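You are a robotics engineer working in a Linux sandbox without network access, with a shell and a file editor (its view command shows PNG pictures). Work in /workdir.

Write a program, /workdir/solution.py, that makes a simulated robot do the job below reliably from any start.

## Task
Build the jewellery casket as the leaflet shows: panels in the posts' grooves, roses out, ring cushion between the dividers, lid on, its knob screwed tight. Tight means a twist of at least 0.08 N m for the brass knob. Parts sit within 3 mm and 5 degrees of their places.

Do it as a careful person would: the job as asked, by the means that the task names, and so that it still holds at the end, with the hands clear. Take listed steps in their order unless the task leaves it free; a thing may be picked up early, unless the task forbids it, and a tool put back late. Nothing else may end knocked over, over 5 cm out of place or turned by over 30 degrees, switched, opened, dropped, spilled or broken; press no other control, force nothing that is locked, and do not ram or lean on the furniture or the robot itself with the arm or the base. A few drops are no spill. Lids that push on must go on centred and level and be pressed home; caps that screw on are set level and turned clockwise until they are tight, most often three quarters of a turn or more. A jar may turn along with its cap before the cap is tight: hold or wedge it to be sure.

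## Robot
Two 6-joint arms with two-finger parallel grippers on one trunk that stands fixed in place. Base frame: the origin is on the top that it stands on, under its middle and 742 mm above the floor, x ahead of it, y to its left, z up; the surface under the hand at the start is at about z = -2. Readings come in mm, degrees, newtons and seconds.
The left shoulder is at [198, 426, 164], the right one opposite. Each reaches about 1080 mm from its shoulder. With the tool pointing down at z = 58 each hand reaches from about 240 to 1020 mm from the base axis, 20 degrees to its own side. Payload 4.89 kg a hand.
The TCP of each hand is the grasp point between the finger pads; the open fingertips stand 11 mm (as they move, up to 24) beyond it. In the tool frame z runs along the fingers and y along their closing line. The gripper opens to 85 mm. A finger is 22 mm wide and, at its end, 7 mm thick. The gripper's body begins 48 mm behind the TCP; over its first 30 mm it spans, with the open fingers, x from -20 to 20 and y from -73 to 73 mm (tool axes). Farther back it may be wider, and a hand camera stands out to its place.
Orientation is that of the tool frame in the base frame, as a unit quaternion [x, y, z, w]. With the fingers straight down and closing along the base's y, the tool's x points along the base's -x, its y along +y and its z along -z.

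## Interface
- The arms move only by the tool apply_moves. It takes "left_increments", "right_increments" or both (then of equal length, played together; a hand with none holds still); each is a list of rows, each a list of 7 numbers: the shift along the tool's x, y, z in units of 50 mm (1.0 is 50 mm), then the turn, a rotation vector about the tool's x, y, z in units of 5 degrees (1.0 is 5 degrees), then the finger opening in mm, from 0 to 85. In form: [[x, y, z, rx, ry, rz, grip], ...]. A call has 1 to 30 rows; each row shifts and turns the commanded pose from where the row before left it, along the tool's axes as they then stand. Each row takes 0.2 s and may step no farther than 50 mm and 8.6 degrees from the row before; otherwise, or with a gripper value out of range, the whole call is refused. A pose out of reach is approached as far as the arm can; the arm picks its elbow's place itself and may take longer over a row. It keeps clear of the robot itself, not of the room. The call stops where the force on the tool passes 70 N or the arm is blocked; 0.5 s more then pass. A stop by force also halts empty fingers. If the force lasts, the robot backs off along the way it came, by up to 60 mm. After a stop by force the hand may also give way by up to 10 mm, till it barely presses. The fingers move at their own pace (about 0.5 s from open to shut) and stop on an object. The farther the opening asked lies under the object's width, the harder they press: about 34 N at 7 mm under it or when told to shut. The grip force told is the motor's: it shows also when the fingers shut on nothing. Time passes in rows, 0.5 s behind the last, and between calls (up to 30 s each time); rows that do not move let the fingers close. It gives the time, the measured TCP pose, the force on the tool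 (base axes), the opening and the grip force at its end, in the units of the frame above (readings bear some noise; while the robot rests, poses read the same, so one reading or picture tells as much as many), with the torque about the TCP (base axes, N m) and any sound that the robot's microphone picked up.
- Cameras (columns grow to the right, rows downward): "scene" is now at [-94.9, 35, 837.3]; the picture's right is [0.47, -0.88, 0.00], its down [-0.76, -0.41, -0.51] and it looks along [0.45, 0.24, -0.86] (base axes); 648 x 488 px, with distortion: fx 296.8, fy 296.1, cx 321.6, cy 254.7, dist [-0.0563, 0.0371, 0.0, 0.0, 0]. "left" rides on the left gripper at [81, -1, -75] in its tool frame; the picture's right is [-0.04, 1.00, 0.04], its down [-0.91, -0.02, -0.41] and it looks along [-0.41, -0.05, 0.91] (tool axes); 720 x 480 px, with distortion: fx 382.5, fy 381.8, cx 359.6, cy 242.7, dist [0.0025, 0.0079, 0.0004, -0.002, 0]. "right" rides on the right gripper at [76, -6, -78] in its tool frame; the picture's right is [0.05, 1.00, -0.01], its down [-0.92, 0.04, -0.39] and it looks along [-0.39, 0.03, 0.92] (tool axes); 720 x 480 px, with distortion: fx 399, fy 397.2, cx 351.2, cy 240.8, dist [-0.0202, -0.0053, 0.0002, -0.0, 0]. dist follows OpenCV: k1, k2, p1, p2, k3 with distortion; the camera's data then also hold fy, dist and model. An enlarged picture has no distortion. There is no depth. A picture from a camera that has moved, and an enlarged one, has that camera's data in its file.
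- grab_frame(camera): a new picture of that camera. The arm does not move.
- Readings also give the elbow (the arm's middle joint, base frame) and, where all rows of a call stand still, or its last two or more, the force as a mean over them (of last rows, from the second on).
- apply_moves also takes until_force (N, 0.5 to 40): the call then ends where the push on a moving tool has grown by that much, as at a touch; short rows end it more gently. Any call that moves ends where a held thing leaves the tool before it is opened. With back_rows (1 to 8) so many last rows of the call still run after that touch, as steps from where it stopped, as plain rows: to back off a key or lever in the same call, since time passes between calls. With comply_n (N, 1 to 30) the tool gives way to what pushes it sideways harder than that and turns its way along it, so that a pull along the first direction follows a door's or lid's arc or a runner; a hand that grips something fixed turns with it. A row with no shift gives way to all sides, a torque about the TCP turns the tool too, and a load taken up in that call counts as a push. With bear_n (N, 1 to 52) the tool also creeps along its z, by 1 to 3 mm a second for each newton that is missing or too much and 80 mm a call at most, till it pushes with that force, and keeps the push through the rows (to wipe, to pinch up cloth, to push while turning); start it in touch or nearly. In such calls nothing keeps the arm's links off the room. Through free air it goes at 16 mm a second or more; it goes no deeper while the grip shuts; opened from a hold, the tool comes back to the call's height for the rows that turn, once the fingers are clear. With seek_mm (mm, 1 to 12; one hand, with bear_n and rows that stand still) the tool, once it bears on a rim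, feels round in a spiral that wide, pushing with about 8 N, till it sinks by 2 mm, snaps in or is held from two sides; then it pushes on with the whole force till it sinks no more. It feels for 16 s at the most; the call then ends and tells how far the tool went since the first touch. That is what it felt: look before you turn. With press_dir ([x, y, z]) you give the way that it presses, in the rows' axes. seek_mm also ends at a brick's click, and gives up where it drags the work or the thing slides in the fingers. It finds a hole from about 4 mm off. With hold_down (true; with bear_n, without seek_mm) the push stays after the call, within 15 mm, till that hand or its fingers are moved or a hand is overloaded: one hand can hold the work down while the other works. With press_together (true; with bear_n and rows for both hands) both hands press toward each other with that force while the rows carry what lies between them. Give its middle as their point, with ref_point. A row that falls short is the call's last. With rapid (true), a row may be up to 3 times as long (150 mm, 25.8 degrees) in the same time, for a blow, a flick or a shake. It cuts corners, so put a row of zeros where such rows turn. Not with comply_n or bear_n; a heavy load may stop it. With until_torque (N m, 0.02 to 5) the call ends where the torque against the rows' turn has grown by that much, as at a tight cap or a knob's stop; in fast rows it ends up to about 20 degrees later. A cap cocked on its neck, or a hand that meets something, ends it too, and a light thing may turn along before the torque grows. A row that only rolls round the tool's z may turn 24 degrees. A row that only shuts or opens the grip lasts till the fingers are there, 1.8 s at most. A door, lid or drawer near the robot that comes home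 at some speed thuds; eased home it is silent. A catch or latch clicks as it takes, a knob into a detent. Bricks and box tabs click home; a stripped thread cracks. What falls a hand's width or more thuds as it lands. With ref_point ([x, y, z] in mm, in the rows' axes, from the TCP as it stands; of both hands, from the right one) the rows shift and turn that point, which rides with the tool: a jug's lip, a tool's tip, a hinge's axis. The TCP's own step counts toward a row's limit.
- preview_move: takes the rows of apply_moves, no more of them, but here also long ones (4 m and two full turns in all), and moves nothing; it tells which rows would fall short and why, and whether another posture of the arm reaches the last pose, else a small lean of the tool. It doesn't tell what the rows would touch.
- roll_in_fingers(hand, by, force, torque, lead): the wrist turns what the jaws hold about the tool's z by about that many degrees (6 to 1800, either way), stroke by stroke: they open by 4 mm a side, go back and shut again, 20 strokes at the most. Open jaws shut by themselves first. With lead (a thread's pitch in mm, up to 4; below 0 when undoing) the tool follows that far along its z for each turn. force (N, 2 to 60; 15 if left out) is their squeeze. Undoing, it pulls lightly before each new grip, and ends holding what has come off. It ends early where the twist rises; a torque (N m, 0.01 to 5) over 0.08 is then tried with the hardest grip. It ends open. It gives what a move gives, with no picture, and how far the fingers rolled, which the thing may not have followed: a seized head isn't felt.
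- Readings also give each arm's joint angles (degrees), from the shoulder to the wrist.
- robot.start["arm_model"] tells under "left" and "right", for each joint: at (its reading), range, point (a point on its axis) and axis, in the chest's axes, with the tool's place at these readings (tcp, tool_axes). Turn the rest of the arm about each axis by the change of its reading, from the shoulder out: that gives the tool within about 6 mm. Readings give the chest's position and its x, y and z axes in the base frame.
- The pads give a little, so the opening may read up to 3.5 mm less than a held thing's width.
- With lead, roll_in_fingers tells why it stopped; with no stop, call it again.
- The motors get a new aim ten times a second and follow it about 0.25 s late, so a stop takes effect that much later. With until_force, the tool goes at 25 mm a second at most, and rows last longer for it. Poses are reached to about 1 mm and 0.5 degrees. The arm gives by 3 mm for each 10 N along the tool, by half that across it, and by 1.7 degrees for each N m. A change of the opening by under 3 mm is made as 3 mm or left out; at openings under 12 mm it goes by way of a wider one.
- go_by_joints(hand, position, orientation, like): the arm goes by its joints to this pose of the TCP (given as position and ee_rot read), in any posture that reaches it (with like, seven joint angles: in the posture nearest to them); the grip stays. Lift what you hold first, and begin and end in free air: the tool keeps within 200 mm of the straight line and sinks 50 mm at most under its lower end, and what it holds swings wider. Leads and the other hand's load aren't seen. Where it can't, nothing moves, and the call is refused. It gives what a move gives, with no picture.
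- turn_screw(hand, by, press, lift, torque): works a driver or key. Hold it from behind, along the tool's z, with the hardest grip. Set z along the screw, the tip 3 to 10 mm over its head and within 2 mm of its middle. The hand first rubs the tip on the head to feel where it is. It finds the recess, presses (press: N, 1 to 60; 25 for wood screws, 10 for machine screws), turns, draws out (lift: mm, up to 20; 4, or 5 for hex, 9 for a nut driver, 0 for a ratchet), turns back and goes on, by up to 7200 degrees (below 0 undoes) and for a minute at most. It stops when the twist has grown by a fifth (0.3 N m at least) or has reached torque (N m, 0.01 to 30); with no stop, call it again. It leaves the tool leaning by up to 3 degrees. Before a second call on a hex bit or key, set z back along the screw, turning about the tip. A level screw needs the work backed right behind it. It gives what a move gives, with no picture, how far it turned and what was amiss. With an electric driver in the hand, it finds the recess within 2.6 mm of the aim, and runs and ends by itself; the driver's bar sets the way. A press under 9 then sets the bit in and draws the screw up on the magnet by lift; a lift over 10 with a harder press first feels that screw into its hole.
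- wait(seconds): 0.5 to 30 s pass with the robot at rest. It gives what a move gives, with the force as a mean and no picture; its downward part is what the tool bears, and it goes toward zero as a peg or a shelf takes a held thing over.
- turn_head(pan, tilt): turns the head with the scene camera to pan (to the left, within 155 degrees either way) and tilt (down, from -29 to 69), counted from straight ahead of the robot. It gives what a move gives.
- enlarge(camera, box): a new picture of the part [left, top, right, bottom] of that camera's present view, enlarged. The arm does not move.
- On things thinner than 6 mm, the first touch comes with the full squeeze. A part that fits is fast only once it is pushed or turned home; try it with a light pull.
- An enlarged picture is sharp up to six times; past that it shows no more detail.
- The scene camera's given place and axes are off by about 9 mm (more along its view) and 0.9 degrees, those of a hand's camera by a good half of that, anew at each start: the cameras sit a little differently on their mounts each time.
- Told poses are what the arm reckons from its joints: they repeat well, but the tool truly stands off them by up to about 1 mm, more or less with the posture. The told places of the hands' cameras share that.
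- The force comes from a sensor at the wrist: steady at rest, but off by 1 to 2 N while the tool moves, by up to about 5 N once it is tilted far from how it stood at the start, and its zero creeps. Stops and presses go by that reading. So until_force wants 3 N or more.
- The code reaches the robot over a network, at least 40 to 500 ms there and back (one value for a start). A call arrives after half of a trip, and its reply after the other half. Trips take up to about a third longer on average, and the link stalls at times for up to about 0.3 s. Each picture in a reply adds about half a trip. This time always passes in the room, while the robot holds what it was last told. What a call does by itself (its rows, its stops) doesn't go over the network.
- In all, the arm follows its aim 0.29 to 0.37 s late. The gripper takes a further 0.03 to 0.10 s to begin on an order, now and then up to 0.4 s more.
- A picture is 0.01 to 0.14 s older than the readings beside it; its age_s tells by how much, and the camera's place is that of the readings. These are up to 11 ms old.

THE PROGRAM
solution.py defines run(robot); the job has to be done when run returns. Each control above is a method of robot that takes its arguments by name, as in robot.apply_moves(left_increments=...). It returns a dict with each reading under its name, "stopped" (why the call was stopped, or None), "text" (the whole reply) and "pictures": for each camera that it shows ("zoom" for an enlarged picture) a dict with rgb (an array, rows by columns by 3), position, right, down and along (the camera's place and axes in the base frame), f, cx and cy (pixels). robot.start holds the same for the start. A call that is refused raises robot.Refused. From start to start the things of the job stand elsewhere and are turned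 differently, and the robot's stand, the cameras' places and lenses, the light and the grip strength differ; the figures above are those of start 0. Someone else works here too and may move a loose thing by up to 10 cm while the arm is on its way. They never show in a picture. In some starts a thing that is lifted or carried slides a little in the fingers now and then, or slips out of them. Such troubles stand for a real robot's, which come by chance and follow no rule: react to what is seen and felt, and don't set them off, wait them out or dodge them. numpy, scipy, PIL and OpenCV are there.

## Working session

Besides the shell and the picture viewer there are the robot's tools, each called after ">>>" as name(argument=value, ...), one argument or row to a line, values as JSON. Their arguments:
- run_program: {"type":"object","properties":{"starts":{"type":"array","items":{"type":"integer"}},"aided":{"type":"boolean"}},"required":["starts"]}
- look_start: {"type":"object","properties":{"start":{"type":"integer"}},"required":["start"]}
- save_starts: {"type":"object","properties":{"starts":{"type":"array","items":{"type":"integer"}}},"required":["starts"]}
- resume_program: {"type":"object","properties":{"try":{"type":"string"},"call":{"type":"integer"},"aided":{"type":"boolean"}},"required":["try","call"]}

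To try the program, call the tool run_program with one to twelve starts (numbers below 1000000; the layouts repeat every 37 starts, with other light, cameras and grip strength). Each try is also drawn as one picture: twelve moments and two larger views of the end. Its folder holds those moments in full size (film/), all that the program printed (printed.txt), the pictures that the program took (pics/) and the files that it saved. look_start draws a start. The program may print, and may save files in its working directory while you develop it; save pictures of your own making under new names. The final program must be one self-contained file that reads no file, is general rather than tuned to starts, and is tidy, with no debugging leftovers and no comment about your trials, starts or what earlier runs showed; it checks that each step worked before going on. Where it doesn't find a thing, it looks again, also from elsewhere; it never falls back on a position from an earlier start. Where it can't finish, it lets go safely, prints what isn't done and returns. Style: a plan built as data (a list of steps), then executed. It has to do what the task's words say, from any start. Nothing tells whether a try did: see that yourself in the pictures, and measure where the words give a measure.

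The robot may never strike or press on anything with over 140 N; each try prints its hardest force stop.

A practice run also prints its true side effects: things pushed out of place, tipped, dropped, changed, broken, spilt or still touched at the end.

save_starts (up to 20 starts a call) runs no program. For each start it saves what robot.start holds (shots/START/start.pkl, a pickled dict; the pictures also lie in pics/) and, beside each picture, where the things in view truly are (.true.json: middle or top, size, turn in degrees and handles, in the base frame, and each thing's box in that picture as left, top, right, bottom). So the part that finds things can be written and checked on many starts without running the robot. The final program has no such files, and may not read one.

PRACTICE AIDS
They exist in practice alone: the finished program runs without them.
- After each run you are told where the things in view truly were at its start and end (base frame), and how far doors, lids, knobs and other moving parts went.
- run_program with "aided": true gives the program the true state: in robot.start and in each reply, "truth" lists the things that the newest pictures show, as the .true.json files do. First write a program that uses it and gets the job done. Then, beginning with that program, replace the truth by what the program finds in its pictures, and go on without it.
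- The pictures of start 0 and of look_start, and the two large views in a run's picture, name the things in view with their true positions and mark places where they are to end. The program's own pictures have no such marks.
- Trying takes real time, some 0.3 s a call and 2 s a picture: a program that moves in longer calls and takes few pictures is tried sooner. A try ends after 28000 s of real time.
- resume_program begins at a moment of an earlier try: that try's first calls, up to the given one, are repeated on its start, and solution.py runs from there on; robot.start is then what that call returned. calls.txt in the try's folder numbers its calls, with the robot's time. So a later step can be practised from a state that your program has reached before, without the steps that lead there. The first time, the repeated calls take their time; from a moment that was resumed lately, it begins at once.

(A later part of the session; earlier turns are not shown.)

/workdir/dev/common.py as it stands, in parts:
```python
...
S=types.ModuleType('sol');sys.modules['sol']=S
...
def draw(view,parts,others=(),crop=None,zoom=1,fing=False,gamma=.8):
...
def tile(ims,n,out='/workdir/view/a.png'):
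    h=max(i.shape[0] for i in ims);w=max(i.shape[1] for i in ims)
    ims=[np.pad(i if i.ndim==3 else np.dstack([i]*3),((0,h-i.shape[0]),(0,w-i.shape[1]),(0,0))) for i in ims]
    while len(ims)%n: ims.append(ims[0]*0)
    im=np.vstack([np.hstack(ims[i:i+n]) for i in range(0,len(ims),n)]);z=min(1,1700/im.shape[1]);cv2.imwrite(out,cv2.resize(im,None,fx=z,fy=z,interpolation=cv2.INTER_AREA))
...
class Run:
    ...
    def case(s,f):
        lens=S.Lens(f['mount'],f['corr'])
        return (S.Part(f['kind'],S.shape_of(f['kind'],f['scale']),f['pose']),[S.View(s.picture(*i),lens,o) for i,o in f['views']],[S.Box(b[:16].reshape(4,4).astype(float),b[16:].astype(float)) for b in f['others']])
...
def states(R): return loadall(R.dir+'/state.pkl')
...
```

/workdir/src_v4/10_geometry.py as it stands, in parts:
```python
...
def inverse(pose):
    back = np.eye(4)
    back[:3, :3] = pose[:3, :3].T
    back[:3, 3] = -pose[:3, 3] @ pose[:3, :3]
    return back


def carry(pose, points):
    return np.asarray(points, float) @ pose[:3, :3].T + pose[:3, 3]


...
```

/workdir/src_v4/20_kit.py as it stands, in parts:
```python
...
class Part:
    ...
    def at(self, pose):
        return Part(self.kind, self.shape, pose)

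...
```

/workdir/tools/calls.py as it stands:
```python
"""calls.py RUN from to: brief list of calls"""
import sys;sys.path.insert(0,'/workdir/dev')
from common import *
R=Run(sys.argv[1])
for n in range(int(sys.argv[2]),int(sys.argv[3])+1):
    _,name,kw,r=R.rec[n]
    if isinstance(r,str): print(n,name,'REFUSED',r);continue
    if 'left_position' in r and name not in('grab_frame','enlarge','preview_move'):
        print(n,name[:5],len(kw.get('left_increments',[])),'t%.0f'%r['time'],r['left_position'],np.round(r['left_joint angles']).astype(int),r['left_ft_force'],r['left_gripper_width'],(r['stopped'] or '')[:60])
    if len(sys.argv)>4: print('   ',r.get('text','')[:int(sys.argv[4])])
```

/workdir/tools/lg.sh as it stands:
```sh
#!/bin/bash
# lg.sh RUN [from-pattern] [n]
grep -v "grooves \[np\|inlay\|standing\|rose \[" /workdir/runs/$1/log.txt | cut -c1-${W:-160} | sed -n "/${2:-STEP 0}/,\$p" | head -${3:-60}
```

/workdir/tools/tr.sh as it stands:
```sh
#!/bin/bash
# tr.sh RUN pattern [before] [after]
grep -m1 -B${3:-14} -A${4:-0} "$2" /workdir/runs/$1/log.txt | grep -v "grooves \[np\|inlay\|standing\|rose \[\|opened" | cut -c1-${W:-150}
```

>>> run_program(
  starts=[7,11,20,26,28,10,17,21,29,31,32,35],
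)

```text
start 7: the program ran to its end; ended at 1547 s after 953 calls; force stops 0; side effects: none; picture: runs/018_start7/film.png
truly, at the start (base frame, mm): corner post middle [422.0, 438.0, 36.0], turned 25.0 degrees; corner post middle [413.0, 396.0, 37.0], turned -136.0 degrees; corner post middle [339.0, 379.0, 16.0], turned -1.0 degrees; corner post middle [283.0, 312.0, 36.0], turned 74.0 degrees; long rose panel middle [665.0, 413.0, 30.0], turned 44.0 degrees; long rose panel middle [693.0, 404.0, 30.0], turned 41.0 degrees; short rose panel middle [617.0, 478.0, 30.0], turned 7.0 degrees; short rose panel middle [647.0, 430.0, 30.0], turned 43.0 degrees; divider middle [546.0, 544.0, 23.0], turned 77.0 degrees; divider middle [574.0, 506.0, 23.0], turned 44.0 degrees; ring cushion middle [257.0, 223.0, 21.0], turned 28.0 degrees; casket lid middle [375.0, 98.0, 27.0], turned 48.0 degrees; brass knob middle [225.0, 147.0, 19.0], turned 135.0 degrees; blue work board middle [465.0, 308.0, 9.0], turned -136.0 degrees; casket plinth middle [491.0, 281.0, 18.0], turned -136.0 degrees; casket leaflet middle [671.0, 136.0, 131.0], turned -134.0 degrees
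truly, at the end (base frame, mm): corner post middle [403.0, 264.0, 42.0], turned -46.0 degrees; corner post middle [472.0, 192.0, 42.0], turned 45.0 degrees; short rose panel middle [437.0, 229.0, 47.0], turned -47.0 degrees; casket lid middle [492.0, 280.0, 76.0], turned 41.0 degrees; brass knob middle [492.0, 280.0, 91.0], turned 130.0 degrees; casket plinth middle [492.0, 281.0, 18.0], turned -136.0 degrees; blue work board middle [465.0, 308.0, 9.0], turned -136.0 degrees; casket leaflet middle [671.0, 136.0, 131.0], turned -134.0 degrees
lay the ring cushion between the dividers: the arm stopped: stopped in row 4 (left hand): the held thing left the tool; the commanded pose is now the measured one
The casket is built.

start 11: the program ran to its end; ended at 1567 s after 879 calls; force stops 0; side effects: none; picture: runs/018_start11/film.png
truly, at the start (base frame, mm): corner post middle [415.0, 449.0, 34.0], turned -122.0 degrees; corner post middle [371.0, 407.0, 30.0], turned -36.0 degrees; corner post middle [313.0, 346.0, 35.0], turned -137.0 degrees; corner post middle [254.0, 302.0, 34.0], turned 165.0 degrees; long rose panel middle [597.0, 389.0, 29.0], turned 43.0 degrees; long rose panel middle [626.0, 358.0, 29.0], turned 43.0 degrees; short rose panel middle [470.0, 514.0, 29.0], turned 2.0 degrees; short rose panel middle [568.0, 420.0, 29.0], turned 8.0 degrees; divider middle [539.0, 451.0, 21.0], turned -137.0 degrees; divider middle [510.0, 483.0, 21.0], turned 43.0 degrees; ring cushion middle [225.0, 204.0, 20.0], turned -14.0 degrees; casket lid middle [290.0, 96.0, 25.0], turned 37.0 degrees; brass knob middle [152.0, 171.0, 18.0], turned 146.0 degrees; casket leaflet middle [607.0, 108.0, 130.0], turned -136.0 degrees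; casket plinth middle [422.0, 264.0, 17.0], turned -137.0 degrees; blue work board middle [397.0, 291.0, 8.0], turned -137.0 degrees
truly, at the end (base frame, mm): corner post middle [336.0, 249.0, 40.0], turned -47.0 degrees; corner post middle [401.0, 178.0, 40.0], turned 43.0 degrees; short rose panel middle [369.0, 213.0, 45.0], turned -48.0 degrees; casket lid middle [423.0, 264.0, 73.0], turned 43.0 degrees; brass knob middle [423.0, 264.0, 87.0], turned 12.0 degrees; casket plinth middle [423.0, 264.0, 17.0], turned -137.0 degrees; blue work board middle [397.0, 291.0, 8.0], turned -137.0 degrees; casket leaflet middle [607.0, 108.0, 130.0], turned -136.0 degrees
The casket is built.

start 20: the program ran to its end; ended at 1427 s after 934 calls; force stops 0; side effects: none; picture: runs/018_start20/film.png
truly, at the start (base frame, mm): corner post middle [339.0, 411.0, 37.0], turned 155.0 degrees; corner post middle [285.0, 362.0, 38.0], turned -129.0 degrees; corner post middle [244.0, 315.0, 33.0], turned 51.0 degrees; corner post middle [230.0, 228.0, 37.0], turned -75.0 degrees; long rose panel middle [533.0, 407.0, 31.0], turned 51.0 degrees; long rose panel middle [567.0, 379.0, 31.0], turned -129.0 degrees; short rose panel middle [394.0, 537.0, 31.0], turned 47.0 degrees; short rose panel middle [410.0, 485.0, 31.0], turned 35.0 degrees; divider middle [449.0, 455.0, 24.0], turned 23.0 degrees; divider middle [500.0, 434.0, 24.0], turned 51.0 degrees; ring cushion middle [152.0, 200.0, 22.0], turned -94.0 degrees; casket lid middle [260.0, 70.0, 28.0], turned 47.0 degrees; brass knob middle [71.0, 118.0, 20.0], turned 35.0 degrees; casket leaflet middle [564.0, 134.0, 132.0], turned -130.0 degrees; blue work board middle [346.0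, 280.0, 10.0], turned -129.0 degrees; casket plinth middle [375.0, 256.0, 19.0], turned -129.0 degrees
truly, at the end (base frame, mm): corner post middle [366.0, 166.0, 43.0], turned 51.0 degrees; corner post middle [289.0, 230.0, 43.0], turned -39.0 degrees; short rose panel middle [326.0, 198.0, 48.0], turned -40.0 degrees; casket lid middle [376.0, 255.0, 77.0], turned 48.0 degrees; brass knob middle [375.0, 255.0, 92.0], turned -33.0 degrees; casket plinth middle [375.0, 256.0, 19.0], turned -129.0 degrees; blue work board middle [346.0, 280.0, 10.0], turned -129.0 degrees; casket leaflet middle [564.0, 134.0, 132.0], turned -130.0 degrees
lay the ring cushion between the dividers: the cushion is not where it was thought to be
The casket is built.

start 26: the program ran to its end; ended at 1384 s after 870 calls; force stops 0; side effects: none; picture: runs/018_start26/film.png
truly, at the start (base frame, mm): corner post middle [457.0, 408.0, 35.0], turned 47.0 degrees; corner post middle [403.0, 351.0, 35.0], turned -162.0 degrees; corner post middle [355.0, 337.0, 32.0], turned -40.0 degrees; corner post middle [310.0, 298.0, 36.0], turned 34.0 degrees; long rose panel middle [642.0, 360.0, 30.0], turned 42.0 degrees; long rose panel middle [659.0, 346.0, 30.0], turned 43.0 degrees; short rose panel middle [570.0, 439.0, 30.0], turned 43.0 degrees; short rose panel middle [530.0, 489.0, 30.0], turned 48.0 degrees; divider middle [581.0, 415.0, 22.0], turned 47.0 degrees; divider middle [497.0, 506.0, 22.0], turned 45.0 degrees; ring cushion middle [238.0, 220.0, 21.0], turned 93.0 degrees; casket lid middle [324.0, 72.0, 26.0], turned 44.0 degrees; brass knob middle [190.0, 143.0, 19.0], turned -8.0 degrees; casket leaflet middle [606.0, 71.0, 131.0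], turned -140.0 degrees; casket plinth middle [455.0, 250.0, 18.0], turned -137.0 degrees; blue work board middle [430.0, 277.0, 8.0], turned -137.0 degrees
truly, at the end (base frame, mm): corner post middle [368.0, 235.0, 42.0], turned -45.0 degrees; corner post middle [435.0, 163.0, 41.0], turned 44.0 degrees; short rose panel middle [401.0, 199.0, 46.0], turned -48.0 degrees; casket lid middle [455.0, 250.0, 75.0], turned 41.0 degrees; brass knob middle [455.0, 250.0, 89.0], turned -134.0 degrees; casket plinth middle [456.0, 249.0, 18.0], turned -137.0 degrees; blue work board middle [430.0, 276.0, 8.0], turned -137.0 degrees; casket leaflet middle [606.0, 71.0, 131.0], turned -140.0 degrees
The casket is built.

start 28: the program ran to its end; ended at 1702 s after 1324 calls; force stops 0; side effects: none; picture: runs/018_start28/film.png
truly, at the start (base frame, mm): corner post middle [359.0, 407.0, 30.0], turned -17.0 degrees; corner post middle [363.0, 346.0, 9.0], turned -97.0 degrees; corner post middle [296.0, 325.0, 30.0], turned -133.0 degrees; corner post middle [251.0, 270.0, 31.0], turned -32.0 degrees; long rose panel middle [573.0, 372.0, 24.0], turned 48.0 degrees; long rose panel middle [602.0, 343.0, 24.0], turned 51.0 degrees; short rose panel middle [494.0, 435.0, 24.0], turned 49.0 degrees; short rose panel middle [406.0, 499.0, 24.0], turned -123.0 degrees; divider middle [462.0, 463.0, 17.0], turned -167.0 degrees; divider middle [527.0, 407.0, 17.0], turned 14.0 degrees; ring cushion middle [203.0, 159.0, 15.0], turned -179.0 degrees; casket lid middle [281.0, 58.0, 21.0], turned 49.0 degrees; brass knob middle [109.0, 116.0, 13.0], turned 158.0 degrees; casket leaflet middle [572.0, 70.0, 125.0], turned -129.0 degrees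; casket plinth middle [399.0, 237.0, 12.0], turned -131.0 degrees; blue work board middle [371.0, 261.0, 3.0], turned -131.0 degrees
truly, at the end (base frame, mm): corner post middle [411.0, 324.0, 35.0], turned -131.0 degrees; corner post middle [388.0, 149.0, 35.0], turned 49.0 degrees; corner post middle [484.0, 262.0, 35.0], turned 138.0 degrees; corner post middle [315.0, 212.0, 35.0], turned -41.0 degrees; long rose panel middle [363.0, 268.0, 41.0], turned -130.0 degrees; long rose panel middle [518.0, 308.0, 24.0], turned -11.0 degrees; short rose panel middle [351.0, 181.0, 41.0], turned -41.0 degrees; short rose panel middle [448.0, 293.0, 41.0], turned 139.0 degrees; divider middle [386.0, 221.0, 33.0], turned 139.0 degrees; divider middle [139.0, 150.0, 17.0], turned -71.0 degrees; ring cushion middle [203.0, 159.0, 15.0], turned -179.0 degrees; casket lid middle [281.0, 58.0, 21.0], turned 49.0 degrees; brass knob middle [109.0, 116.0, 13.0], turned 158.0 degrees; casket plinth middle [400.0, 237.0, 12.0], turned -131.0 degrees; blue work board middle [371.0, 261.0, 3.0], turned -131.0 degrees; casket leaflet middle [572.0, 70.0, 125.0], turned -129.0 degrees
stand the dividers in the lining: the arm stopped: stopped in row 8 (left hand): the held thing left the tool; the commanded pose is now the measured one
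stand the dividers in the lining: the divider jams on its way down
stand up what lies: the fingers did not close on the divider
stand up what lies: the fingers did not close on the divider
stand the dividers in the lining: the long panel is not where it was thought to be
stand the dividers in the lining: the long panel is not where it was thought to be
stand the dividers in the lining: the long panel is not where it was thought to be
stand the dividers in the lining: the long panel is not where it was thought to be
stand the dividers in the lining: the long panel is not where it was thought to be
stand the dividers in the lining: the long panel is not where it was thought to be
Not done: stand the dividers in the lining; lay the ring cushion between the dividers; put the lid on; start the knob on its stud; screw the knob tight

start 10: the program ran to its end; ended at 1741 s after 896 calls; force stops 0; side effects: none; picture: runs/018_start10/film.png
truly, at the start (base frame, mm): corner post middle [393.0, 389.0, 36.0], turned 40.0 degrees; corner post middle [355.0, 356.0, 36.0], turned 31.0 degrees; corner post middle [316.0, 324.0, 36.0], turned 33.0 degrees; corner post middle [253.0, 278.0, 35.0], turned 175.0 degrees; long rose panel middle [616.0, 354.0, 29.0], turned 40.0 degrees; long rose panel middle [653.0, 307.0, 29.0], turned 39.0 degrees; short rose panel middle [529.0, 457.0, 29.0], turned -113.0 degrees; short rose panel middle [499.0, 501.0, 29.0], turned -128.0 degrees; divider middle [587.0, 389.0, 21.0], turned -173.0 degrees; divider middle [558.0, 423.0, 21.0], turned 40.0 degrees; ring cushion middle [192.0, 171.0, 19.0], turned 43.0 degrees; casket lid middle [281.0, 64.0, 25.0], turned 35.0 degrees; brass knob middle [108.0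, 157.0, 17.0], turned 98.0 degrees; casket leaflet middle [565.0, 50.0, 128.0], turned -140.0 degrees; casket plinth middle [426.0, 232.0, 16.0], turned -140.0 degrees; blue work board middle [401.0, 262.0, 7.0], turned -140.0 degrees
truly, at the end (base frame, mm): corner post middle [334.0, 221.0, 41.0], turned -50.0 degrees; corner post middle [399.0, 143.0, 41.0], turned 41.0 degrees; short rose panel middle [366.0, 182.0, 46.0], turned -51.0 degrees; casket lid middle [426.0, 232.0, 76.0], turned 38.0 degrees; brass knob middle [426.0, 232.0, 91.0], turned -152.0 degrees; casket plinth middle [426.0, 232.0, 16.0], turned -140.0 degrees; blue work board middle [401.0, 263.0, 7.0], turned -140.0 degrees; casket leaflet middle [565.0, 50.0, 128.0], turned -140.0 degrees
slide the short panels into the grooves, roses out: the short panel was wedged and has to be gripped anew
The casket is built.

start 17: the program ran to its end; ended at 1597 s after 981 calls; force stops 0; side effects: none; picture: runs/018_start17/film.png
truly, at the start (base frame, mm): corner post middle [441.0, 457.0, 30.0], turned -133.0 degrees; corner post middle [406.0, 421.0, 30.0], turned -133.0 degrees; corner post middle [372.0, 385.0, 30.0], turned 134.0 degrees; corner post middle [310.0, 330.0, 29.0], turned 92.0 degrees; long rose panel middle [663.0, 448.0, 23.0], turned -133.0 degrees; long rose panel middle [682.0, 401.0, 23.0], turned 34.0 degrees; short rose panel middle [599.0, 510.0, 23.0], turned -168.0 degrees; short rose panel middle [567.0, 540.0, 23.0], turned -133.0 degrees; divider middle [631.0, 479.0, 16.0], turned 46.0 degrees; divider middle [512.0, 583.0, 16.0], turned 41.0 degrees; ring cushion middle [274.0, 246.0, 14.0], turned -27.0 degrees; casket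 lid middle [368.0, 137.0, 18.0], turned -54.0 degrees; brass knob middle [206.0, 183.0, 12.0], turned 152.0 degrees; casket leaflet middle [630.0, 124.0, 123.0], turned -133.0 degrees; casket plinth middle [490.0, 307.0, 11.0], turned -133.0 degrees; blue work board middle [462.0, 333.0, 1.0], turned -133.0 degrees
truly, at the end (base frame, mm): corner post middle [475.0, 216.0, 35.0], turned 46.0 degrees; corner post middle [508.0, 398.0, 35.0], turned -133.0 degrees; corner post middle [402.0, 286.0, 35.0], turned -43.0 degrees; short rose panel middle [438.0, 251.0, 41.0], turned -44.0 degrees; casket lid middle [491.0, 307.0, 70.0], turned 45.0 degrees; brass knob middle [491.0, 307.0, 85.0], turned -37.0 degrees; casket plinth middle [491.0, 307.0, 11.0], turned -133.0 degrees; blue work board middle [462.0, 333.0, 1.0], turned -133.0 degrees; casket leaflet middle [630.0, 124.0, 123.0], turned -133.0 degrees
slide the long panels into the grooves, roses out: the long panel was wedged and has to be gripped anew
start the knob on its stud: the arm stopped: stopped in row 4 (left hand): the held thing left the tool; the commanded pose is now the measured one
The casket is built.

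start 21: the program ran to its end; ended at 1475 s after 803 calls; force stops 0; side effects: none; picture: runs/018_start21/film.png
truly, at the start (base frame, mm): corner post middle [286.0, 351.0, 33.0], turned -134.0 degrees; corner post middle [237.0, 337.0, 32.0], turned -13.0 degrees; corner post middle [208.0, 244.0, 32.0], turned -83.0 degrees; long rose panel middle [555.0, 363.0, 26.0], turned 37.0 degrees; long rose panel middle [570.0, 320.0, 26.0], turned 40.0 degrees; short rose panel middle [442.0, 465.0, 26.0], turned 46.0 degrees; short rose panel middle [490.0, 393.0, 26.0], turned 51.0 degrees; divider middle [448.0, 442.0, 19.0], turned -133.0 degrees; divider middle [411.0, 494.0, 19.0], turned -134.0 degrees; ring cushion middle [147.0, 179.0, 17.0], turned 116.0 degrees; casket lid middle [232.0, 79.0, 23.0], turned 129.0 degrees; brass knob middle [100.0, 92.0, 15.0], turned -55.0 degrees; casket leaflet middle [463.0, -6.0, 127.0], turned -131.0 degrees; casket plinth middle [366.0, 240.0, 14.0], turned -134.0 degrees; earring box middle [515.0, 883.0, 3.0], turned 174.0 degrees; blue work board middle [339.0, 265.0, 5.0], turned -134.0 degrees
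truly, at the end (base frame, mm): corner post middle [349.0, 152.0, 37.0], turned 47.0 degrees; corner post middle [280.0, 220.0, 37.0], turned -44.0 degrees; short rose panel middle [314.0, 186.0, 43.0], turned -45.0 degrees; casket lid middle [367.0, 239.0, 71.0], turned -136.0 degrees; brass knob middle [367.0, 239.0, 85.0], turned 133.0 degrees; casket plinth middle [367.0, 239.0, 14.0], turned -134.0 degrees; blue work board middle [340.0, 265.0, 5.0], turned -134.0 degrees; casket leaflet middle [463.0, -6.0, 127.0], turned -131.0 degrees
truly, parts that move: pink mailer right inner wall turns from 90 (shut) to 0 (open) degrees: 0 at the start, 0 to 0 on the way, 0 at the end
The casket is built.

start 29: the program ran to its end; ended at 1305 s after 810 calls; force stops 0; side effects: none; picture: runs/018_start29/film.png
truly, at the start (base frame, mm): corner post middle [363.0, 461.0, 31.0], turned 60.0 degrees; corner post middle [309.0, 390.0, 32.0], turned 50.0 degrees; corner post middle [277.0, 352.0, 32.0], turned -130.0 degrees; corner post middle [246.0, 314.0, 32.0], turned -130.0 degrees; long rose panel middle [545.0, 443.0, 25.0], turned 47.0 degrees; long rose panel middle [583.0, 393.0, 25.0], turned 51.0 degrees; short rose panel middle [417.0, 560.0, 25.0], turned -135.0 degrees; short rose panel middle [511.0, 469.0, 25.0], turned 56.0 degrees; divider middle [492.0, 490.0, 17.0], turned -130.0 degrees; divider middle [459.0, 518.0, 17.0], turned -157.0 degrees; ring cushion middle [192.0, 179.0, 15.0], turned -39.0 degrees; casket lid middle [272.0, 115.0, 21.0], turned 49.0 degrees; brass knob middle [139.0, 124.0, 14.0], turned -7.0 degrees; casket leaflet middle [513.0, 33.0, 125.0], turned -130.0 degrees; earring box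 middle [518.0, 959.0, 1.0], turned 179.0 degrees; casket plinth middle [399.0, 283.0, 13.0], turned -130.0 degrees
truly, at the end (base frame, mm): corner post middle [390.0, 192.0, 36.0], turned 50.0 degrees; corner post middle [313.0, 258.0, 37.0], turned -40.0 degrees; short rose panel middle [352.0, 225.0, 42.0], turned -41.0 degrees; casket lid middle [400.0, 284.0, 71.0], turned 47.0 degrees; brass knob middle [400.0, 283.0, 86.0], turned -124.0 degrees; casket plinth middle [401.0, 283.0, 13.0], turned -130.0 degrees; blue work board middle [370.0, 307.0, 3.0], turned -130.0 degrees; casket leaflet middle [513.0, 33.0, 125.0], turned -130.0 degrees
The casket is built.

start 31: the program ran to its end; ended at 1453 s after 900 calls; force stops 0; side effects: none; picture: runs/018_start31/film.png
truly, at the start (base frame, mm): corner post middle [376.0, 470.0, 30.0], turned 43.0 degrees; corner post middle [329.0, 405.0, 31.0], turned -51.0 degrees; corner post middle [295.0, 367.0, 31.0], turned 147.0 degrees; long rose panel middle [597.0, 421.0, 24.0], turned 47.0 degrees; long rose panel middle [623.0, 410.0, 24.0], turned 48.0 degrees; short rose panel middle [522.0, 500.0, 24.0], turned 47.0 degrees; short rose panel middle [556.0, 470.0, 24.0], turned -164.0 degrees; divider middle [455.0, 561.0, 16.0], turned 48.0 degrees; divider middle [479.0, 526.0, 16.0], turned 60.0 degrees; ring cushion middle [208.0, 208.0, 14.0], turned 30.0 degrees; casket lid middle [294.0, 100.0, 20.0], turned 50.0 degrees; brass knob middle [137.0, 160.0, 12.0], turned 177.0 degrees; casket leaflet middle [573.0, 92.0, 123.0], turned -132.0 degrees; blue work board middle [389.0, 318.0, 1.0], turned -132.0 degrees; casket plinth middle [418.0, 292.0, 11.0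], turned -132.0 degrees; yellow shorts middle [162.0, -137.0, 24.0], its own corners (two of the hem, then the upper outer ends) [[121.0, -170.0, -8.0], [212.0, -245.0, -8.0], [295.0, -173.0, -6.0], [202.0, -54.0, -6.0]], the middle of its top edge [232.0, -177.0, -8.0], 18% lying open
truly, at the end (base frame, mm): corner post middle [327.0, 268.0, 36.0], turned -40.0 degrees; corner post middle [403.0, 199.0, 36.0], turned 49.0 degrees; short rose panel middle [364.0, 234.0, 41.0], turned -43.0 degrees; casket lid middle [417.0, 291.0, 71.0], turned 47.0 degrees; brass knob middle [417.0, 291.0, 86.0], turned 112.0 degrees; casket plinth middle [417.0, 292.0, 11.0], turned -132.0 degrees; blue work board middle [388.0, 318.0, 1.0], turned -132.0 degrees; casket leaflet middle [573.0, 92.0, 123.0], turned -132.0 degrees
stand the dividers in the lining: the divider was wedged and has to be gripped anew
The casket is built.

start 32: the program ran to its end; ended at 1414 s after 880 calls; force stops 0; side effects: none; picture: runs/018_start32/film.png
truly, at the start (base frame, mm): corner post middle [340.0, 442.0, 33.0], turned 48.0 degrees; corner post middle [306.0, 404.0, 33.0], turned 147.0 degrees; corner post middle [272.0, 367.0, 33.0], turned -123.0 degrees; corner post middle [197.0, 288.0, 32.0], turned -163.0 degrees; long rose panel middle [564.0, 438.0, 26.0], turned 48.0 degrees; long rose panel middle [598.0, 408.0, 26.0], turned 48.0 degrees; short rose panel middle [498.0, 498.0, 26.0], turned -101.0 degrees; short rose panel middle [544.0, 456.0, 26.0], turned 41.0 degrees; divider middle [411.0, 569.0, 19.0], turned 46.0 degrees; divider middle [463.0, 512.0, 19.0], turned 80.0 degrees; ring cushion middle [190.0, 214.0, 17.0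], turned -142.0 degrees; casket lid middle [282.0, 90.0, 23.0], turned -138.0 degrees; brass knob middle [133.0, 141.0, 15.0], turned 0.0 degrees; casket leaflet middle [566.0, 130.0, 126.0], turned -134.0 degrees; casket plinth middle [393.0, 291.0, 14.0], turned -132.0 degrees; blue work board middle [365.0, 317.0, 4.0], turned -132.0 degrees
truly, at the end (base frame, mm): corner post middle [379.0, 199.0, 38.0], turned 47.0 degrees; corner post middle [410.0, 383.0, 38.0], turned -133.0 degrees; corner post middle [304.0, 268.0, 38.0], turned -43.0 degrees; short rose panel middle [342.0, 234.0, 44.0], turned -42.0 degrees; casket lid middle [395.0, 292.0, 73.0], turned -134.0 degrees; brass knob middle [395.0, 292.0, 88.0], turned 77.0 degrees; casket plinth middle [394.0, 291.0, 14.0], turned -133.0 degrees; blue work board middle [365.0, 317.0, 4.0], turned -132.0 degrees; casket leaflet middle [566.0, 130.0, 126.0], turned -134.0 degrees
start the knob on its stud: the arm stopped: stopped in row 7 (left hand): the held thing left the tool; the commanded pose is now the measured one
The casket is built.

start 35: the program ran to its end; ended at 1845 s after 1034 calls; force stops 0; side effects: none; picture: runs/018_start35/film.png
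truly, at the start (base frame, mm): corner post middle [488.0, 420.0, 37.0], turned -146.0 degrees; corner post middle [373.0, 371.0, 38.0], turned -60.0 degrees; corner post middle [334.0, 338.0, 38.0], turned -140.0 degrees; corner post middle [294.0, 305.0, 38.0], turned 139.0 degrees; long rose panel middle [638.0, 367.0, 31.0], turned 40.0 degrees; long rose panel middle [667.0, 332.0, 31.0], turned 39.0 degrees; short rose panel middle [551.0, 472.0, 31.0], turned -140.0 degrees; short rose panel middle [618.0, 385.0, 31.0], turned 45.0 degrees; divider middle [511.0, 504.0, 24.0], turned -171.0 degrees; divider middle [562.0, 445.0, 24.0], turned -139.0 degrees; ring cushion middle [218.0, 216.0, 22.0], turned 114.0 degrees; casket lid middle [294.0, 67.0, 28.0], turned -40.0 degrees; brass knob middle [130.0, 165.0, 20.0], turned 2.0 degrees; casket leaflet middle [594.0, 63.0, 131.0], turned -140.0 degrees; casket plinth middle [445.0, 244.0, 19.0], turned -140.0 degrees; blue work board middle [419.0, 275.0, 9.0], turned -140.0 degrees
truly, at the end (base frame, mm): corner post middle [351.0, 234.0, 43.0], turned -51.0 degrees; corner post middle [417.0, 154.0, 43.0], turned 40.0 degrees; short rose panel middle [384.0, 193.0, 49.0], turned -51.0 degrees; casket lid middle [445.0, 244.0, 79.0], turned 38.0 degrees; brass knob middle [445.0, 244.0, 94.0], turned -86.0 degrees; casket plinth middle [445.0, 244.0, 19.0], turned -140.0 degrees; blue work board middle [420.0, 275.0, 9.0], turned -140.0 degrees; casket leaflet middle [594.0, 63.0, 131.0], turned -140.0 degrees
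stand the posts in the plinth: the arm stopped: stopped in row 15 (left hand): the held thing left the tool; the commanded pose is now the measured one
stand the dividers in the lining: the arm stopped: stopped in row 12 (left hand): the held thing left the tool; the commanded pose is now the measured one
The casket is built.
```

```bash
cd /workdir; W=190 tools/tr.sh 018_start28 "STOPPED" 12 112 | grep -v "settle\|recheck \(lid\|cushion\|knob\)\|plinth match\|reseat post"
```

```text
[570 799] ==== STEP 12 divider
[575 799] MOVE divider (526.5 406.8 0.6 yaw 13.8 tilt 0.8) pitch 0 cost 1.1 (386.1 221.2 17.5 yaw -41.0 tilt 0.0) True
[583 808] measure plinth 0.86 0.76 [ 0.1   0.19 -0.05 -0.   -0.    0.26] (399.5 236.3 0.5 yaw -130.7 tilt 0.0)
[583 808] measure long panel 0.78 0.77 [ 0.47 -0.16 -0.04  0.01  0.02 -0.19] (435.4 205.0 17.7 yaw -130.6 tilt 0.2)
[583 808] measure long panel 0.94 0.94 [-0.09  0.21  0.01  0.07 -0.   -0.3 ] (362.6 267.8 17.7 yaw 49.6 tilt 0.2)
[583 808] fitting -0.318 0.0 0.0 [-0.22 -0.43 -0.41 -0.21  0.   -0.   -0.    0.  ]
[591 818] measure divider 0.87 0.81 [ 0.01  0.54  0.18  0.07  0.01 -0.08] (526.4 407.4 1.1 yaw 13.7 tilt 0.1)
[591 818] measure divider 0.84 0.84 [-0.05 -0.05  0.01 -0.   -0.02  0.02] (526.3 407.3 1.1 yaw 13.7 tilt 0.1)
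[594 825] feel 31.1 of 31.6 False 4.0 [-0.3  0.  -0.3] [ 0.01 -0.04 -0.01] [-0.37 -0.46 -0.01  0.05]
[595 827] gripped 3.5 [-0.3  0.1 -0.3]
[596 830] feel -17.4 of -16.0 False 5.0 [-0.6  0.2 -1.1] [ 0.05 -0.09  0.01] [ 0.17 -0.27 -0.11 -0.  ]
[598 832] STOPPED stopped in row 8 (left hand): the held thing left the tool; the commanded pose is now the measured one
[598 832] TROUBLE the arm stopped: stopped in row 8 (left hand): the held thing left the tool; the commanded pose is now the measured one
[599 834] gripped 0.0 [-0.5  0.2 -0.7]
[601 838] ==== PLAN 3 find the parts
[646 877] ==== STEP 13 survey
[646 877] track 0.74 [ 0.12 -0.23 -0.02  0.02 -0.02 -0.19]
[646 877] recheck divider 0.77 [-0.18  0.07  0.18  0.06  0.05 -0.04]
[646 877] recheck divider 0.12 [-5.23 -6.29  4.77 -9.44 -1.91 -1.06]
[646 877] fallen [('divider', 0.73, [448, 216, 45], 179)]
[646 877] reseat long panel 0.75
[646 877] reseat long panel 0.72
[646 877] reseat short panel 0.88
[646 877] reseat short panel 0.87
[646 877] survey ['lid', 'cushion', 'divider', 'knob', 'divider']
[646 877] ==== STEP 14 divider
[651 877] MOVE divider (462.1 462.6 1.1 yaw 12.7 tilt 0.7) pitch 0 cost 1.1 (385.9 221.0 17.5 yaw -40.9 tilt 0.0) True
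[659 914] measure plinth 0.89 0.82 [-0.05  0.33 -0.04 -0.    0.    0.16] (399.5 236.2 0.4 yaw -130.8 tilt 0.0)
[659 914] measure long panel 0.73 0.72 [ 0.13  0.11 -0.04  0.01  0.03  0.01] (435.5 204.7 17.6 yaw -130.7 tilt 0.2)
[659 914] measure long panel 0.94 0.94 [-0.11  0.13  0.01  0.06 -0.   -0.  ] (362.4 267.7 17.7 yaw 49.5 tilt 0.2)
[659 914] fitting -0.319 -0.0 0.0 [-0.1  -0.55 -0.53 -0.09 -0.   -0.   -0.   -0.  ]
[667 925] measure divider 0.83 0.79 [0.1  0.49 0.26 0.07 0.02 0.08] (462.1 463.1 1.2 yaw 12.7 tilt 0.1)
[667 925] measure divider 0.85 0.85 [-0.22 -0.09 -0.   -0.   -0.01  0.03] (461.9 463.0 1.1 yaw 12.8 tilt 0.1)
[672 935] feel 30.4 of 31.7 False 4.0 [-0.4 -0.1  0. ] [-0.01 -0.05 -0.02] [-0.12 -0.24  0.31  0.03]
[673 936] gripped 3.5 [-0.5  0.1 -0.1]
[674 939] feel -15.9 of -16.0 False 5.0 [-0.4 -0.4 -0.8] [-0.06 -0.06 -0.01] [-0.24  0.15  0.    0.  ]
[680 956] feel 45.9 of 43.6 False 3.0 [-0.4 -0.6 -0.4] [-0.09  0.01 -0.  ] [0.58 0.38 0.21 0.09]
[682 963] feel 15.7 of 19.8 True 3.0 [-0.4 -0.7  0.5] [-0.11  0.04  0.  ] [-0.01 -0.27 -0.34  0.09]
[682 963] gauge 0.582
[685 964] measure divider 0.98 0.98 [ 0.53 -0.29  0.    0.    0.   -0.  ] (383.3 216.8 35.3 yaw -40.8 tilt 0.4)
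[685 964] hold [-0.52 -0.29  1.28 -0.   -0.25  0.  ]
[687 970] feel 6.6 of 5.8 False 2.5 [-0.7 -0.1 -0.7] [-0.07 -0.06 -0.  ] [ 0.44 -0.05  0.28 -0.02]
[687 970] PECK [0. 0.] [0. 0.] False [44.3  -0.08 -4.23]
[688 972] feel 2.9 of 7.3 True 5.0 [-0.6  0.   0. ] [-0.07 -0.07 -0.  ] [-0.29  0.28  0.06 -0.06]
[688 972] home? left 0.43 3.5
[698 982] measure divider 0.94 0.93 [ 0.46  0.59  0.54  0.3  -0.13  0.02] (386.7 221.2 18.0 yaw -40.7 tilt 0.4)
[698 982] track 0.74 [ 0.04 -0.27  0.03 -0.01 -0.01 -0.14]
[698 982] INSPECT divider [ 0.45  0.63  0.51  0.32 -0.15  0.17]
[698 982] ==== STEP 15 divider
[701 982] MOVE divider (447.8 216.3 29.3 yaw -130.7 tilt 0.5) pitch 0 cost 1.5 (412.6 251.7 17.4 yaw 139.1 tilt 0.0) True
[709 988] measure plinth 0.83 0.75 [-0.15  0.21 -0.    0.   -0.    0.18] (399.5 236.3 0.4 yaw -130.7 tilt 0.0)
[709 988] measure long panel 0.94 0.94 [ 0.2  -0.25  0.    0.01 -0.   -0.01] (362.8 267.8 17.7 yaw 49.6 tilt 0.2)
[709 988] measure long panel 0.89 0.85 [-0.32 -0.13 -0.02  0.01 -0.02  0.07] (435.6 205.1 17.6 yaw -130.6 tilt 0.2)
[709 988] fitting 0.422 -0.0 0.0 [ 0.5   0.32  0.34  0.52 -0.   -0.   -0.   -0.  ]
[717 996] measure divider 0.69 0.62 [ 3.24 -1.62  3.02 -0.02 -0.01  0.1 ] (444.4 214.9 32.3 yaw -130.6 tilt 0.5)
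[717 996] measure divider 0.79 0.79 [-0.    0.01  0.08  0.02  0.01 -0.01] (444.4 214.9 32.4 yaw -130.6 tilt 0.5)
[720 1002] feel 32.0 of 32.1 False 4.0 [-0.1 -0.5 -0.1] [-0.04 -0.06  0.  ] [-0.32  0.2  -0.15 -0.17]
[721 1004] gripped 3.5 [-0.1 -0.6  0.2]
[722 1007] feel -15.7 of -16.0 False 5.0 [-0.3 -0.3 -0.9] [-0.   -0.06  0.  ] [0.27 0.17 0.   0.  ]
[726 1016] feel 3.4 of 43.3 True 3.0 [-0.2 -0.2  0.3] [-0.04  0.03 -0.01] [-0.45  0.19  0.    0.12]
[727 1018] feel 0.0 of 39.9 True 3.5 [-0.1 -0.7  0.6] [-0.1   0.1  -0.02] [-0.45  0.19  0.    0.12]
[728 1019] feel 0.2 of 39.9 True 4.5 [-0.5 -0.3  0.3] [-0.09  0.01 -0.02] [-0.6   0.32  0.    0.12]
[729 1020] feel 0.4 of 39.7 True 6.0 [-0.7 -0.2  0. ] [-0.08 -0.04 -0.01] [-0.53  0.26  0.22  0.12]
[729 1020] TROUBLE the divider jams on its way down
[730 1022] gripped 3.5 [-0.4 -0.3 -0.3]
[731 1027] feel -65.4 of -64.0 False 6.0 [-0.1  0.2 -1. ] [ 0.01 -0.03 -0.01] [ 0.31 -0.41 -0.11  0.  ]
[736 1036] feel 10.2 of 15.0 True 4.0 [-0.3 -0.1  0.5] [-0.01  0.   -0.01] [ 0.42  0.17 -0.22  0.25]
[738 1040] ==== PLAN 3 find the parts
[783 1078] ==== STEP 16 survey
[783 1078] track 0.72 [ 0.1  -0.38 -0.02  0.01  0.06 -0.19]
[783 1078] recheck divider 0.41 [-3.37  0.28 -0.48  3.21  0.06 -0.36]
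[783 1078] fallen [('divider', 0.67, [528, 376, 13], 95)]
[783 1078] reseat long panel 0.34
[783 1078] reseat long panel 0.82
[783 1078] reseat short panel 0.90
[783 1078] reseat short panel 0.83
[783 1078] reseat divider 0.92
[783 1078] survey ['lid', 'cushion', 'knob', 'divider']
[783 1078] ==== STEP 17 rescue divider
[792 1078] preview (153.3 186.9 34.9 yaw -101.0 tilt 165.0) right hand would fall short: row 8, 9, 10, 11, 12, 13, 14, 15 (row 8: the arm would meet the other arm; short by 58.0 mm and 6.0 d
[794 1078] preview (154.7 165.7 34.9 yaw -101.0 tilt 165.0) right hand would fall short: row 8, 9, 10, 11, 12, 13, 14, 15 (row 8: the arm would meet the other arm; short by 46.0 mm and 5.0 d
[796 1078] preview (157.6 123.4 34.9 yaw -101.0 tilt 165.0) right hand would fall short: row 7, 8, 9, 10, 11, 12, 13, 14 (row 7: the arm would meet the other arm; short by 3.0 mm and 0.0 deg
[798 1078] preview (139.6 164.7 34.9 yaw -71.0 tilt 165.0) right hand would fall short: row 8, 9, 10, 11, 12, 13, 14, 15 (row 8: the arm would meet the other arm; short by 70.0 mm and 10.0 d
[800 1078] preview (154.2 166.2 34.9 yaw -161.0 tilt 165.0) right hand would fall short: row 9, 10, 11, 12, 13, 14, 15 (row 9: the arm would meet the other arm; short by 75.0 mm and 3.0 degr
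[802 1078] preview (151.8 208.1 34.9 yaw -101.0 tilt 165.0) right hand would fall short: row 8, 9, 10, 11, 12, 13, 14, 15 (row 8: the arm would meet the other arm; short by 73.0 mm and 7.0 d
[804 1078] HAND OVER divider (524.9 391.4 12.1 yaw 10.8 tilt 85.1) [ -12.     22.1    15.65    0.    127.28 -127.28] [  29.33   -0.     38.02   -0.   -165.     -0.  ] (152.6 97.6 0.9 yaw -71
[812 1124] measure divider 0.90 0.84 [ 0.29 -1.64 -0.6  -2.22  0.44 -0.98] (524.9 391.9 10.4 yaw 11.2 tilt 83.0)
[812 1124] measure divider 0.93 0.93 [-0.12  0.59 -0.03 -0.08 -0.03  0.15] (524.8 392.0 11.0 yaw 11.1 tilt 82.9)
[815 1131] feel 31.7 of 31.6 False 4.0 [-0.6  0.9 -0.2] [ 0.17 -0.04 -0.02] [-1.12 -0.01 -0.02  0.08]
[816 1132] gripped 22.4 [-0.9  1.7  6.6]
```

View /workdir/runs/018_start28/film.png

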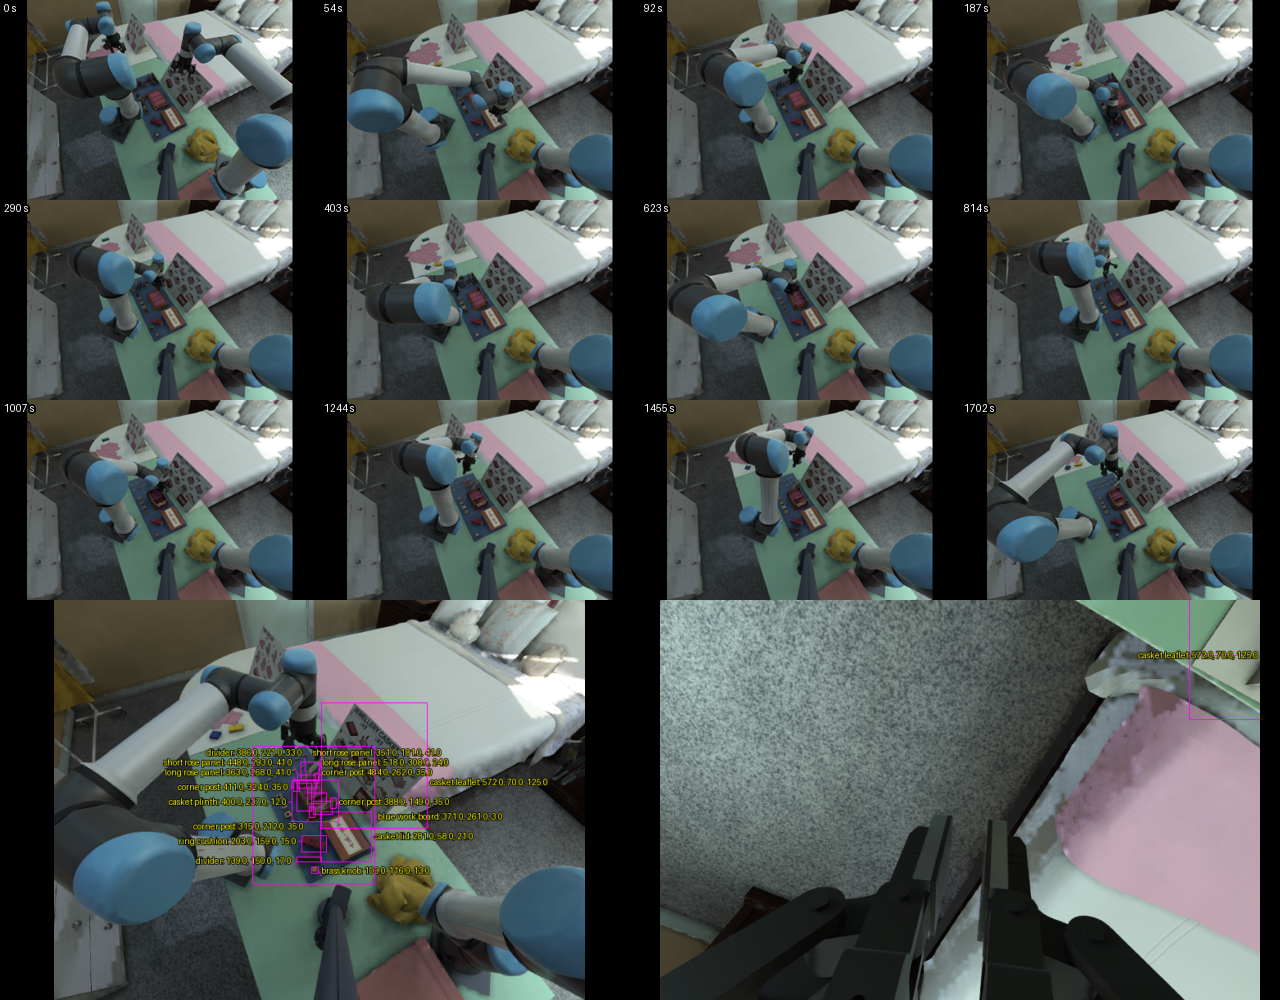

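```bash
cd /workdir; W=170 tools/lg.sh 018_start28 "^.816 " 140 | grep -v "settle\|recheck \(lid\|cushion\|knob\)\|plinth match\|reseat \(post\|short\|div\)\|preview\|PLAN\|track" | head -62; echo; grep -h reseat runs/018_*/log.txt | awk '{k=$4; if($5=="panel"){k=k" "$5}; v=$NF; a[k]=a[k]" "v} END{for(k in a) print k, a[k]}' | python -c "
import sys
for l in sys.stdin:
    w=l.split();v=sorted(float(x) for x in w if x[0].isdigit());print(w[0],len(v),v[:16])"
```

```text
[816 1132] gripped 22.4 [-0.9  1.7  6.6]
[816 1132] TROUBLE the fingers did not close on the divider
[817 1134] opened 40.3 [-0.5  1.1 -0.6]
[863 1176] ==== STEP 18 survey
[863 1176] recheck divider 0.66 [-0.03  0.93  0.65  3.39 -0.24  0.62]
[863 1176] reseat long panel 0.80
[863 1176] survey ['lid', 'cushion', 'knob', 'divider']
[863 1176] ==== STEP 19 rescue divider
[884 1176] HAND OVER divider (525.1 391.5 12.0 yaw 11.0 tilt 86.2) [ -12.     22.1    15.65    0.    127.28 -127.28] [  29.33   -0.     38.02   -0.   -165.     -0.  ] (15
[892 1198] measure divider 0.92 0.89 [ 0.17 -1.21 -0.46 -3.39  0.1  -0.53] (525.0 391.9 10.7 yaw 11.0 tilt 82.9)
[892 1198] measure divider 0.94 0.94 [-0.18  0.45 -0.06 -0.03  0.07 -0.14] (524.9 392.0 11.2 yaw 11.1 tilt 82.9)
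[895 1205] feel 32.0 of 31.6 False 4.0 [-0.6  1.4 -0.3] [ 0.25 -0.05 -0.01] [ 0.4  -0.23  0.09  0.02]
[896 1207] gripped 22.7 [-2.4  1.   5.7]
[896 1207] TROUBLE the fingers did not close on the divider
[897 1209] opened 40.6 [-1.2  1.3 -0.1]
[943 1251] ==== STEP 20 survey
[943 1251] recheck divider 0.64 [ 0.9   2.39 -5.05 10.6  -3.49 -0.05]
[943 1251] reseat long panel 0.46
[943 1251] reseat long panel 0.72
[943 1251] survey ['lid', 'cushion', 'knob', 'divider']
[943 1251] ==== STEP 21 rescue divider
[951 1251] HAND OVER divider (528.8 366.4 11.3 yaw 7.5 tilt 87.3) [ -24.    -17.46   15.65   -0.   -127.28 -127.28] [ 26.     0.    38.46 180.     0.     0.  ] (138.3 149
[959 1270] measure divider 0.90 0.82 [ 0.2  -0.4   0.28 -2.42 -0.2   1.09] (529.1 366.7 11.6 yaw 7.7 tilt 89.6)
[959 1270] measure divider 0.95 0.95 [-0.21 -0.69  0.13 -0.09  0.01  0.06] (529.0 366.8 12.4 yaw 7.7 tilt 89.7)
[962 1277] feel 31.9 of 31.9 False 4.0 [-1.   1.  -0.1] [ 0.18 -0.11 -0.03] [-0.29 -0.01 -0.03 -0.06]
[963 1279] gripped 31.4 [-0.9  1.3 -0.3]
[964 1282] feel -15.2 of -16.0 False 5.0 [-1.   1.2 -1.2] [ 0.19 -0.09 -0.  ] [ 0.03  0.12  0.11 -0.  ]
[971 1306] feel 35.5 of 34.6 False 4.0 [-0.3  1.1  0.5] [ 0.13  0.04 -0.06] [-0.9  -0.22  0.27 -0.04]
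[972 1308] gripped 3.5 [ 0.5 -1.7  0. ]
[980 1330] feel 16.5 of 17.0 False 4.0 [-0.2  0.4  0. ] [ 0.05  0.06 -0.04] [-0.32 -1.02 -0.09 -0.38]
[981 1333] feel 7.1 of 18.5 True 3.5 [ 0.2  0.7 -0.2] [-0.03  0.03 -0.03] [-0.55 -0.99 -0.25 -0.38]
[982 1335] opened 12.8 [-0.4  0.2 -0.4]
[984 1339] SHORT [ 478.45  409.27  138.4    -0.16   -0.12 -128.38]
[1031 1392] ==== STEP 22 survey
[1031 1392] reseat long panel 0.40
[1031 1392] reseat long panel 0.72
[1031 1392] survey ['lid', 'cushion', 'knob', 'divider']
[1031 1392] ==== STEP 23 divider
[1034 1392] MOVE divider (138.7 150.1 1.0 yaw -70.9 tilt 0.2) pitch 0 cost 1.9 (412.5 251.8 17.4 yaw -41.0 tilt 0.1) True
[1042 1407] measure plinth 0.87 0.82 [-0.03  0.34 -0.02  0.   -0.    0.14] (399.5 236.2 0.4 yaw -130.8 tilt 0.1)
[1042 1407] measure long panel 0.13 0.13 [-0.09  0.88  0.   -0.   -0.    0.14] (436.2 204.5 17.5 yaw -130.5 tilt 0.3)
[1042 1407] TROUBLE the long panel is not where it was thought to be
[1087 1449] ==== STEP 24 survey
[1087 1449] recheck divider 0.80 [-0.24 -0.15 -0.36  0.45  0.27 -0.16]
[1087 1449] reseat long panel 0.32
[1087 1449] reseat long panel 0.83
[1087 1449] survey ['lid', 'cushion', 'knob', 'divider']
[1087 1449] ==== STEP 25 divider
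[1090 1449] MOVE divider (138.4 150.3 0.6 yaw -71.0 tilt 0.4) pitch 0 cost 2.0 (412.5 251.8 17.5 yaw -41.0 tilt 0.1) True
[1098 1464] measure plinth 0.87 0.71 [ 0.01  0.19  0.02 -0.   -0.    0.11] (399.3 236.3 0.5 yaw -130.8 tilt 0.1)
[1098 1464] measure long panel 0.12 0.12 [ 0.29  1.19 -0.   -0.    0.   -0.22] (436.0 204.0 17.6 yaw -130.9 tilt 0.3)
[1098 1464] TROUBLE the long panel is not where it was thought to be
[1143 1506] ==== STEP 26 survey
[1143 1506] recheck divider 0.79 [ 0.13  0.07  0.16 -0.29  0.02 -0.01]
[1143 1506] reseat long panel 0.82
[1143 1506] survey ['lid', 'cushion', 'knob', 'divider']
[1143 1506] ==== STEP 27 divider
[1146 1506] MOVE divider (138.5 150.2 0.8 yaw -71.0 tilt 0.3) pitch 0 cost 1.9 (412.4 251.8 17.5 yaw -41.0 tilt 0.1) True
[1154 1522] measure plinth 0.86 0.82 [ 0.11  0.13 -0.02  0.   -0.    0.11] (399.2 236.3 0.5 yaw -130.8 tilt 0.1)
[1154 1522] measure long panel 0.13 0.13 [ 1.27  1.18 -0.   -0.   -0.    0.25] (435.3 203.3 17.7 yaw -130.4 tilt 0.2)
[1154 1522] TROUBLE the long panel is not where it was thought to be
[1199 1564] ==== STEP 28 survey

divider 15 [0.82, 0.85, 0.86, 0.89, 0.9, 0.9, 0.91, 0.91, 0.91, 0.92, 0.92, 0.92, 0.92, 0.93, 0.93]
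lid 2 [0.76, 0.82]
long 28 [0.32, 0.34, 0.35, 0.4, 0.46, 0.48, 0.68, 0.7, 0.72, 0.72, 0.72, 0.75, 0.77, 0.78, 0.8, 0.82]
post 70 [0.61, 0.62, 0.64, 0.65, 0.69, 0.7, 0.71, 0.71, 0.72, 0.72, 0.72, 0.73, 0.73, 0.73, 0.73, 0.74]
short 28 [0.8, 0.82, 0.83, 0.83, 0.83, 0.83, 0.84, 0.85, 0.85, 0.85, 0.85, 0.86, 0.86, 0.86, 0.87, 0.87]
```

```bash
cd /workdir && python tools/calls.py 018_start28 982 987 | cut -c1-420; cd dev; python - <<'EOF'
from common import *
R=Run('018_start28');ims=[]
for f in R.fits:
    if f['n'] in (812,892,959) and f['kind']=='divider' and len(f['views'])==2:
        p,vs,o=R.case(f);ims+=[draw(v,[p.at(f['out'])],o) for v in vs]
tile(ims,2)
st=states(R)[16];print(S.carry(S.inverse(st['board']),[528,376,13])/st['scale'])
EOF
```

```text
982 apply 0 t1335 [438.8, 599.6, 421.4] [-44 -12   0  90  78  90   0] [-0.4, -0.4, -0.5] 43.2 
983 apply 0 t1337 [438.8, 599.6, 421.4] [-44 -12   0  90  78  90   0] [-0.3, -0.3, -0.3] 43.2 
984 apply 0 t1339 [438.8, 599.6, 421.4] [-44 -12   0  90  78  90   0] [-0.1, -0.2, -0.2] 43.2 
985 apply 0 t1346 [438.8, 599.6, 421.5] [-44 -12   0  90  78  90   0] [-0.2, -0.6, -0.3] 43.2 
986 apply 0 t1350 [438.9, 599.6, 421.4] [-44 -12   0  90  78  90   0] [-0.1, -0.5, -0.3] 43.2 
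[-204.48    6.19   13.03]
```

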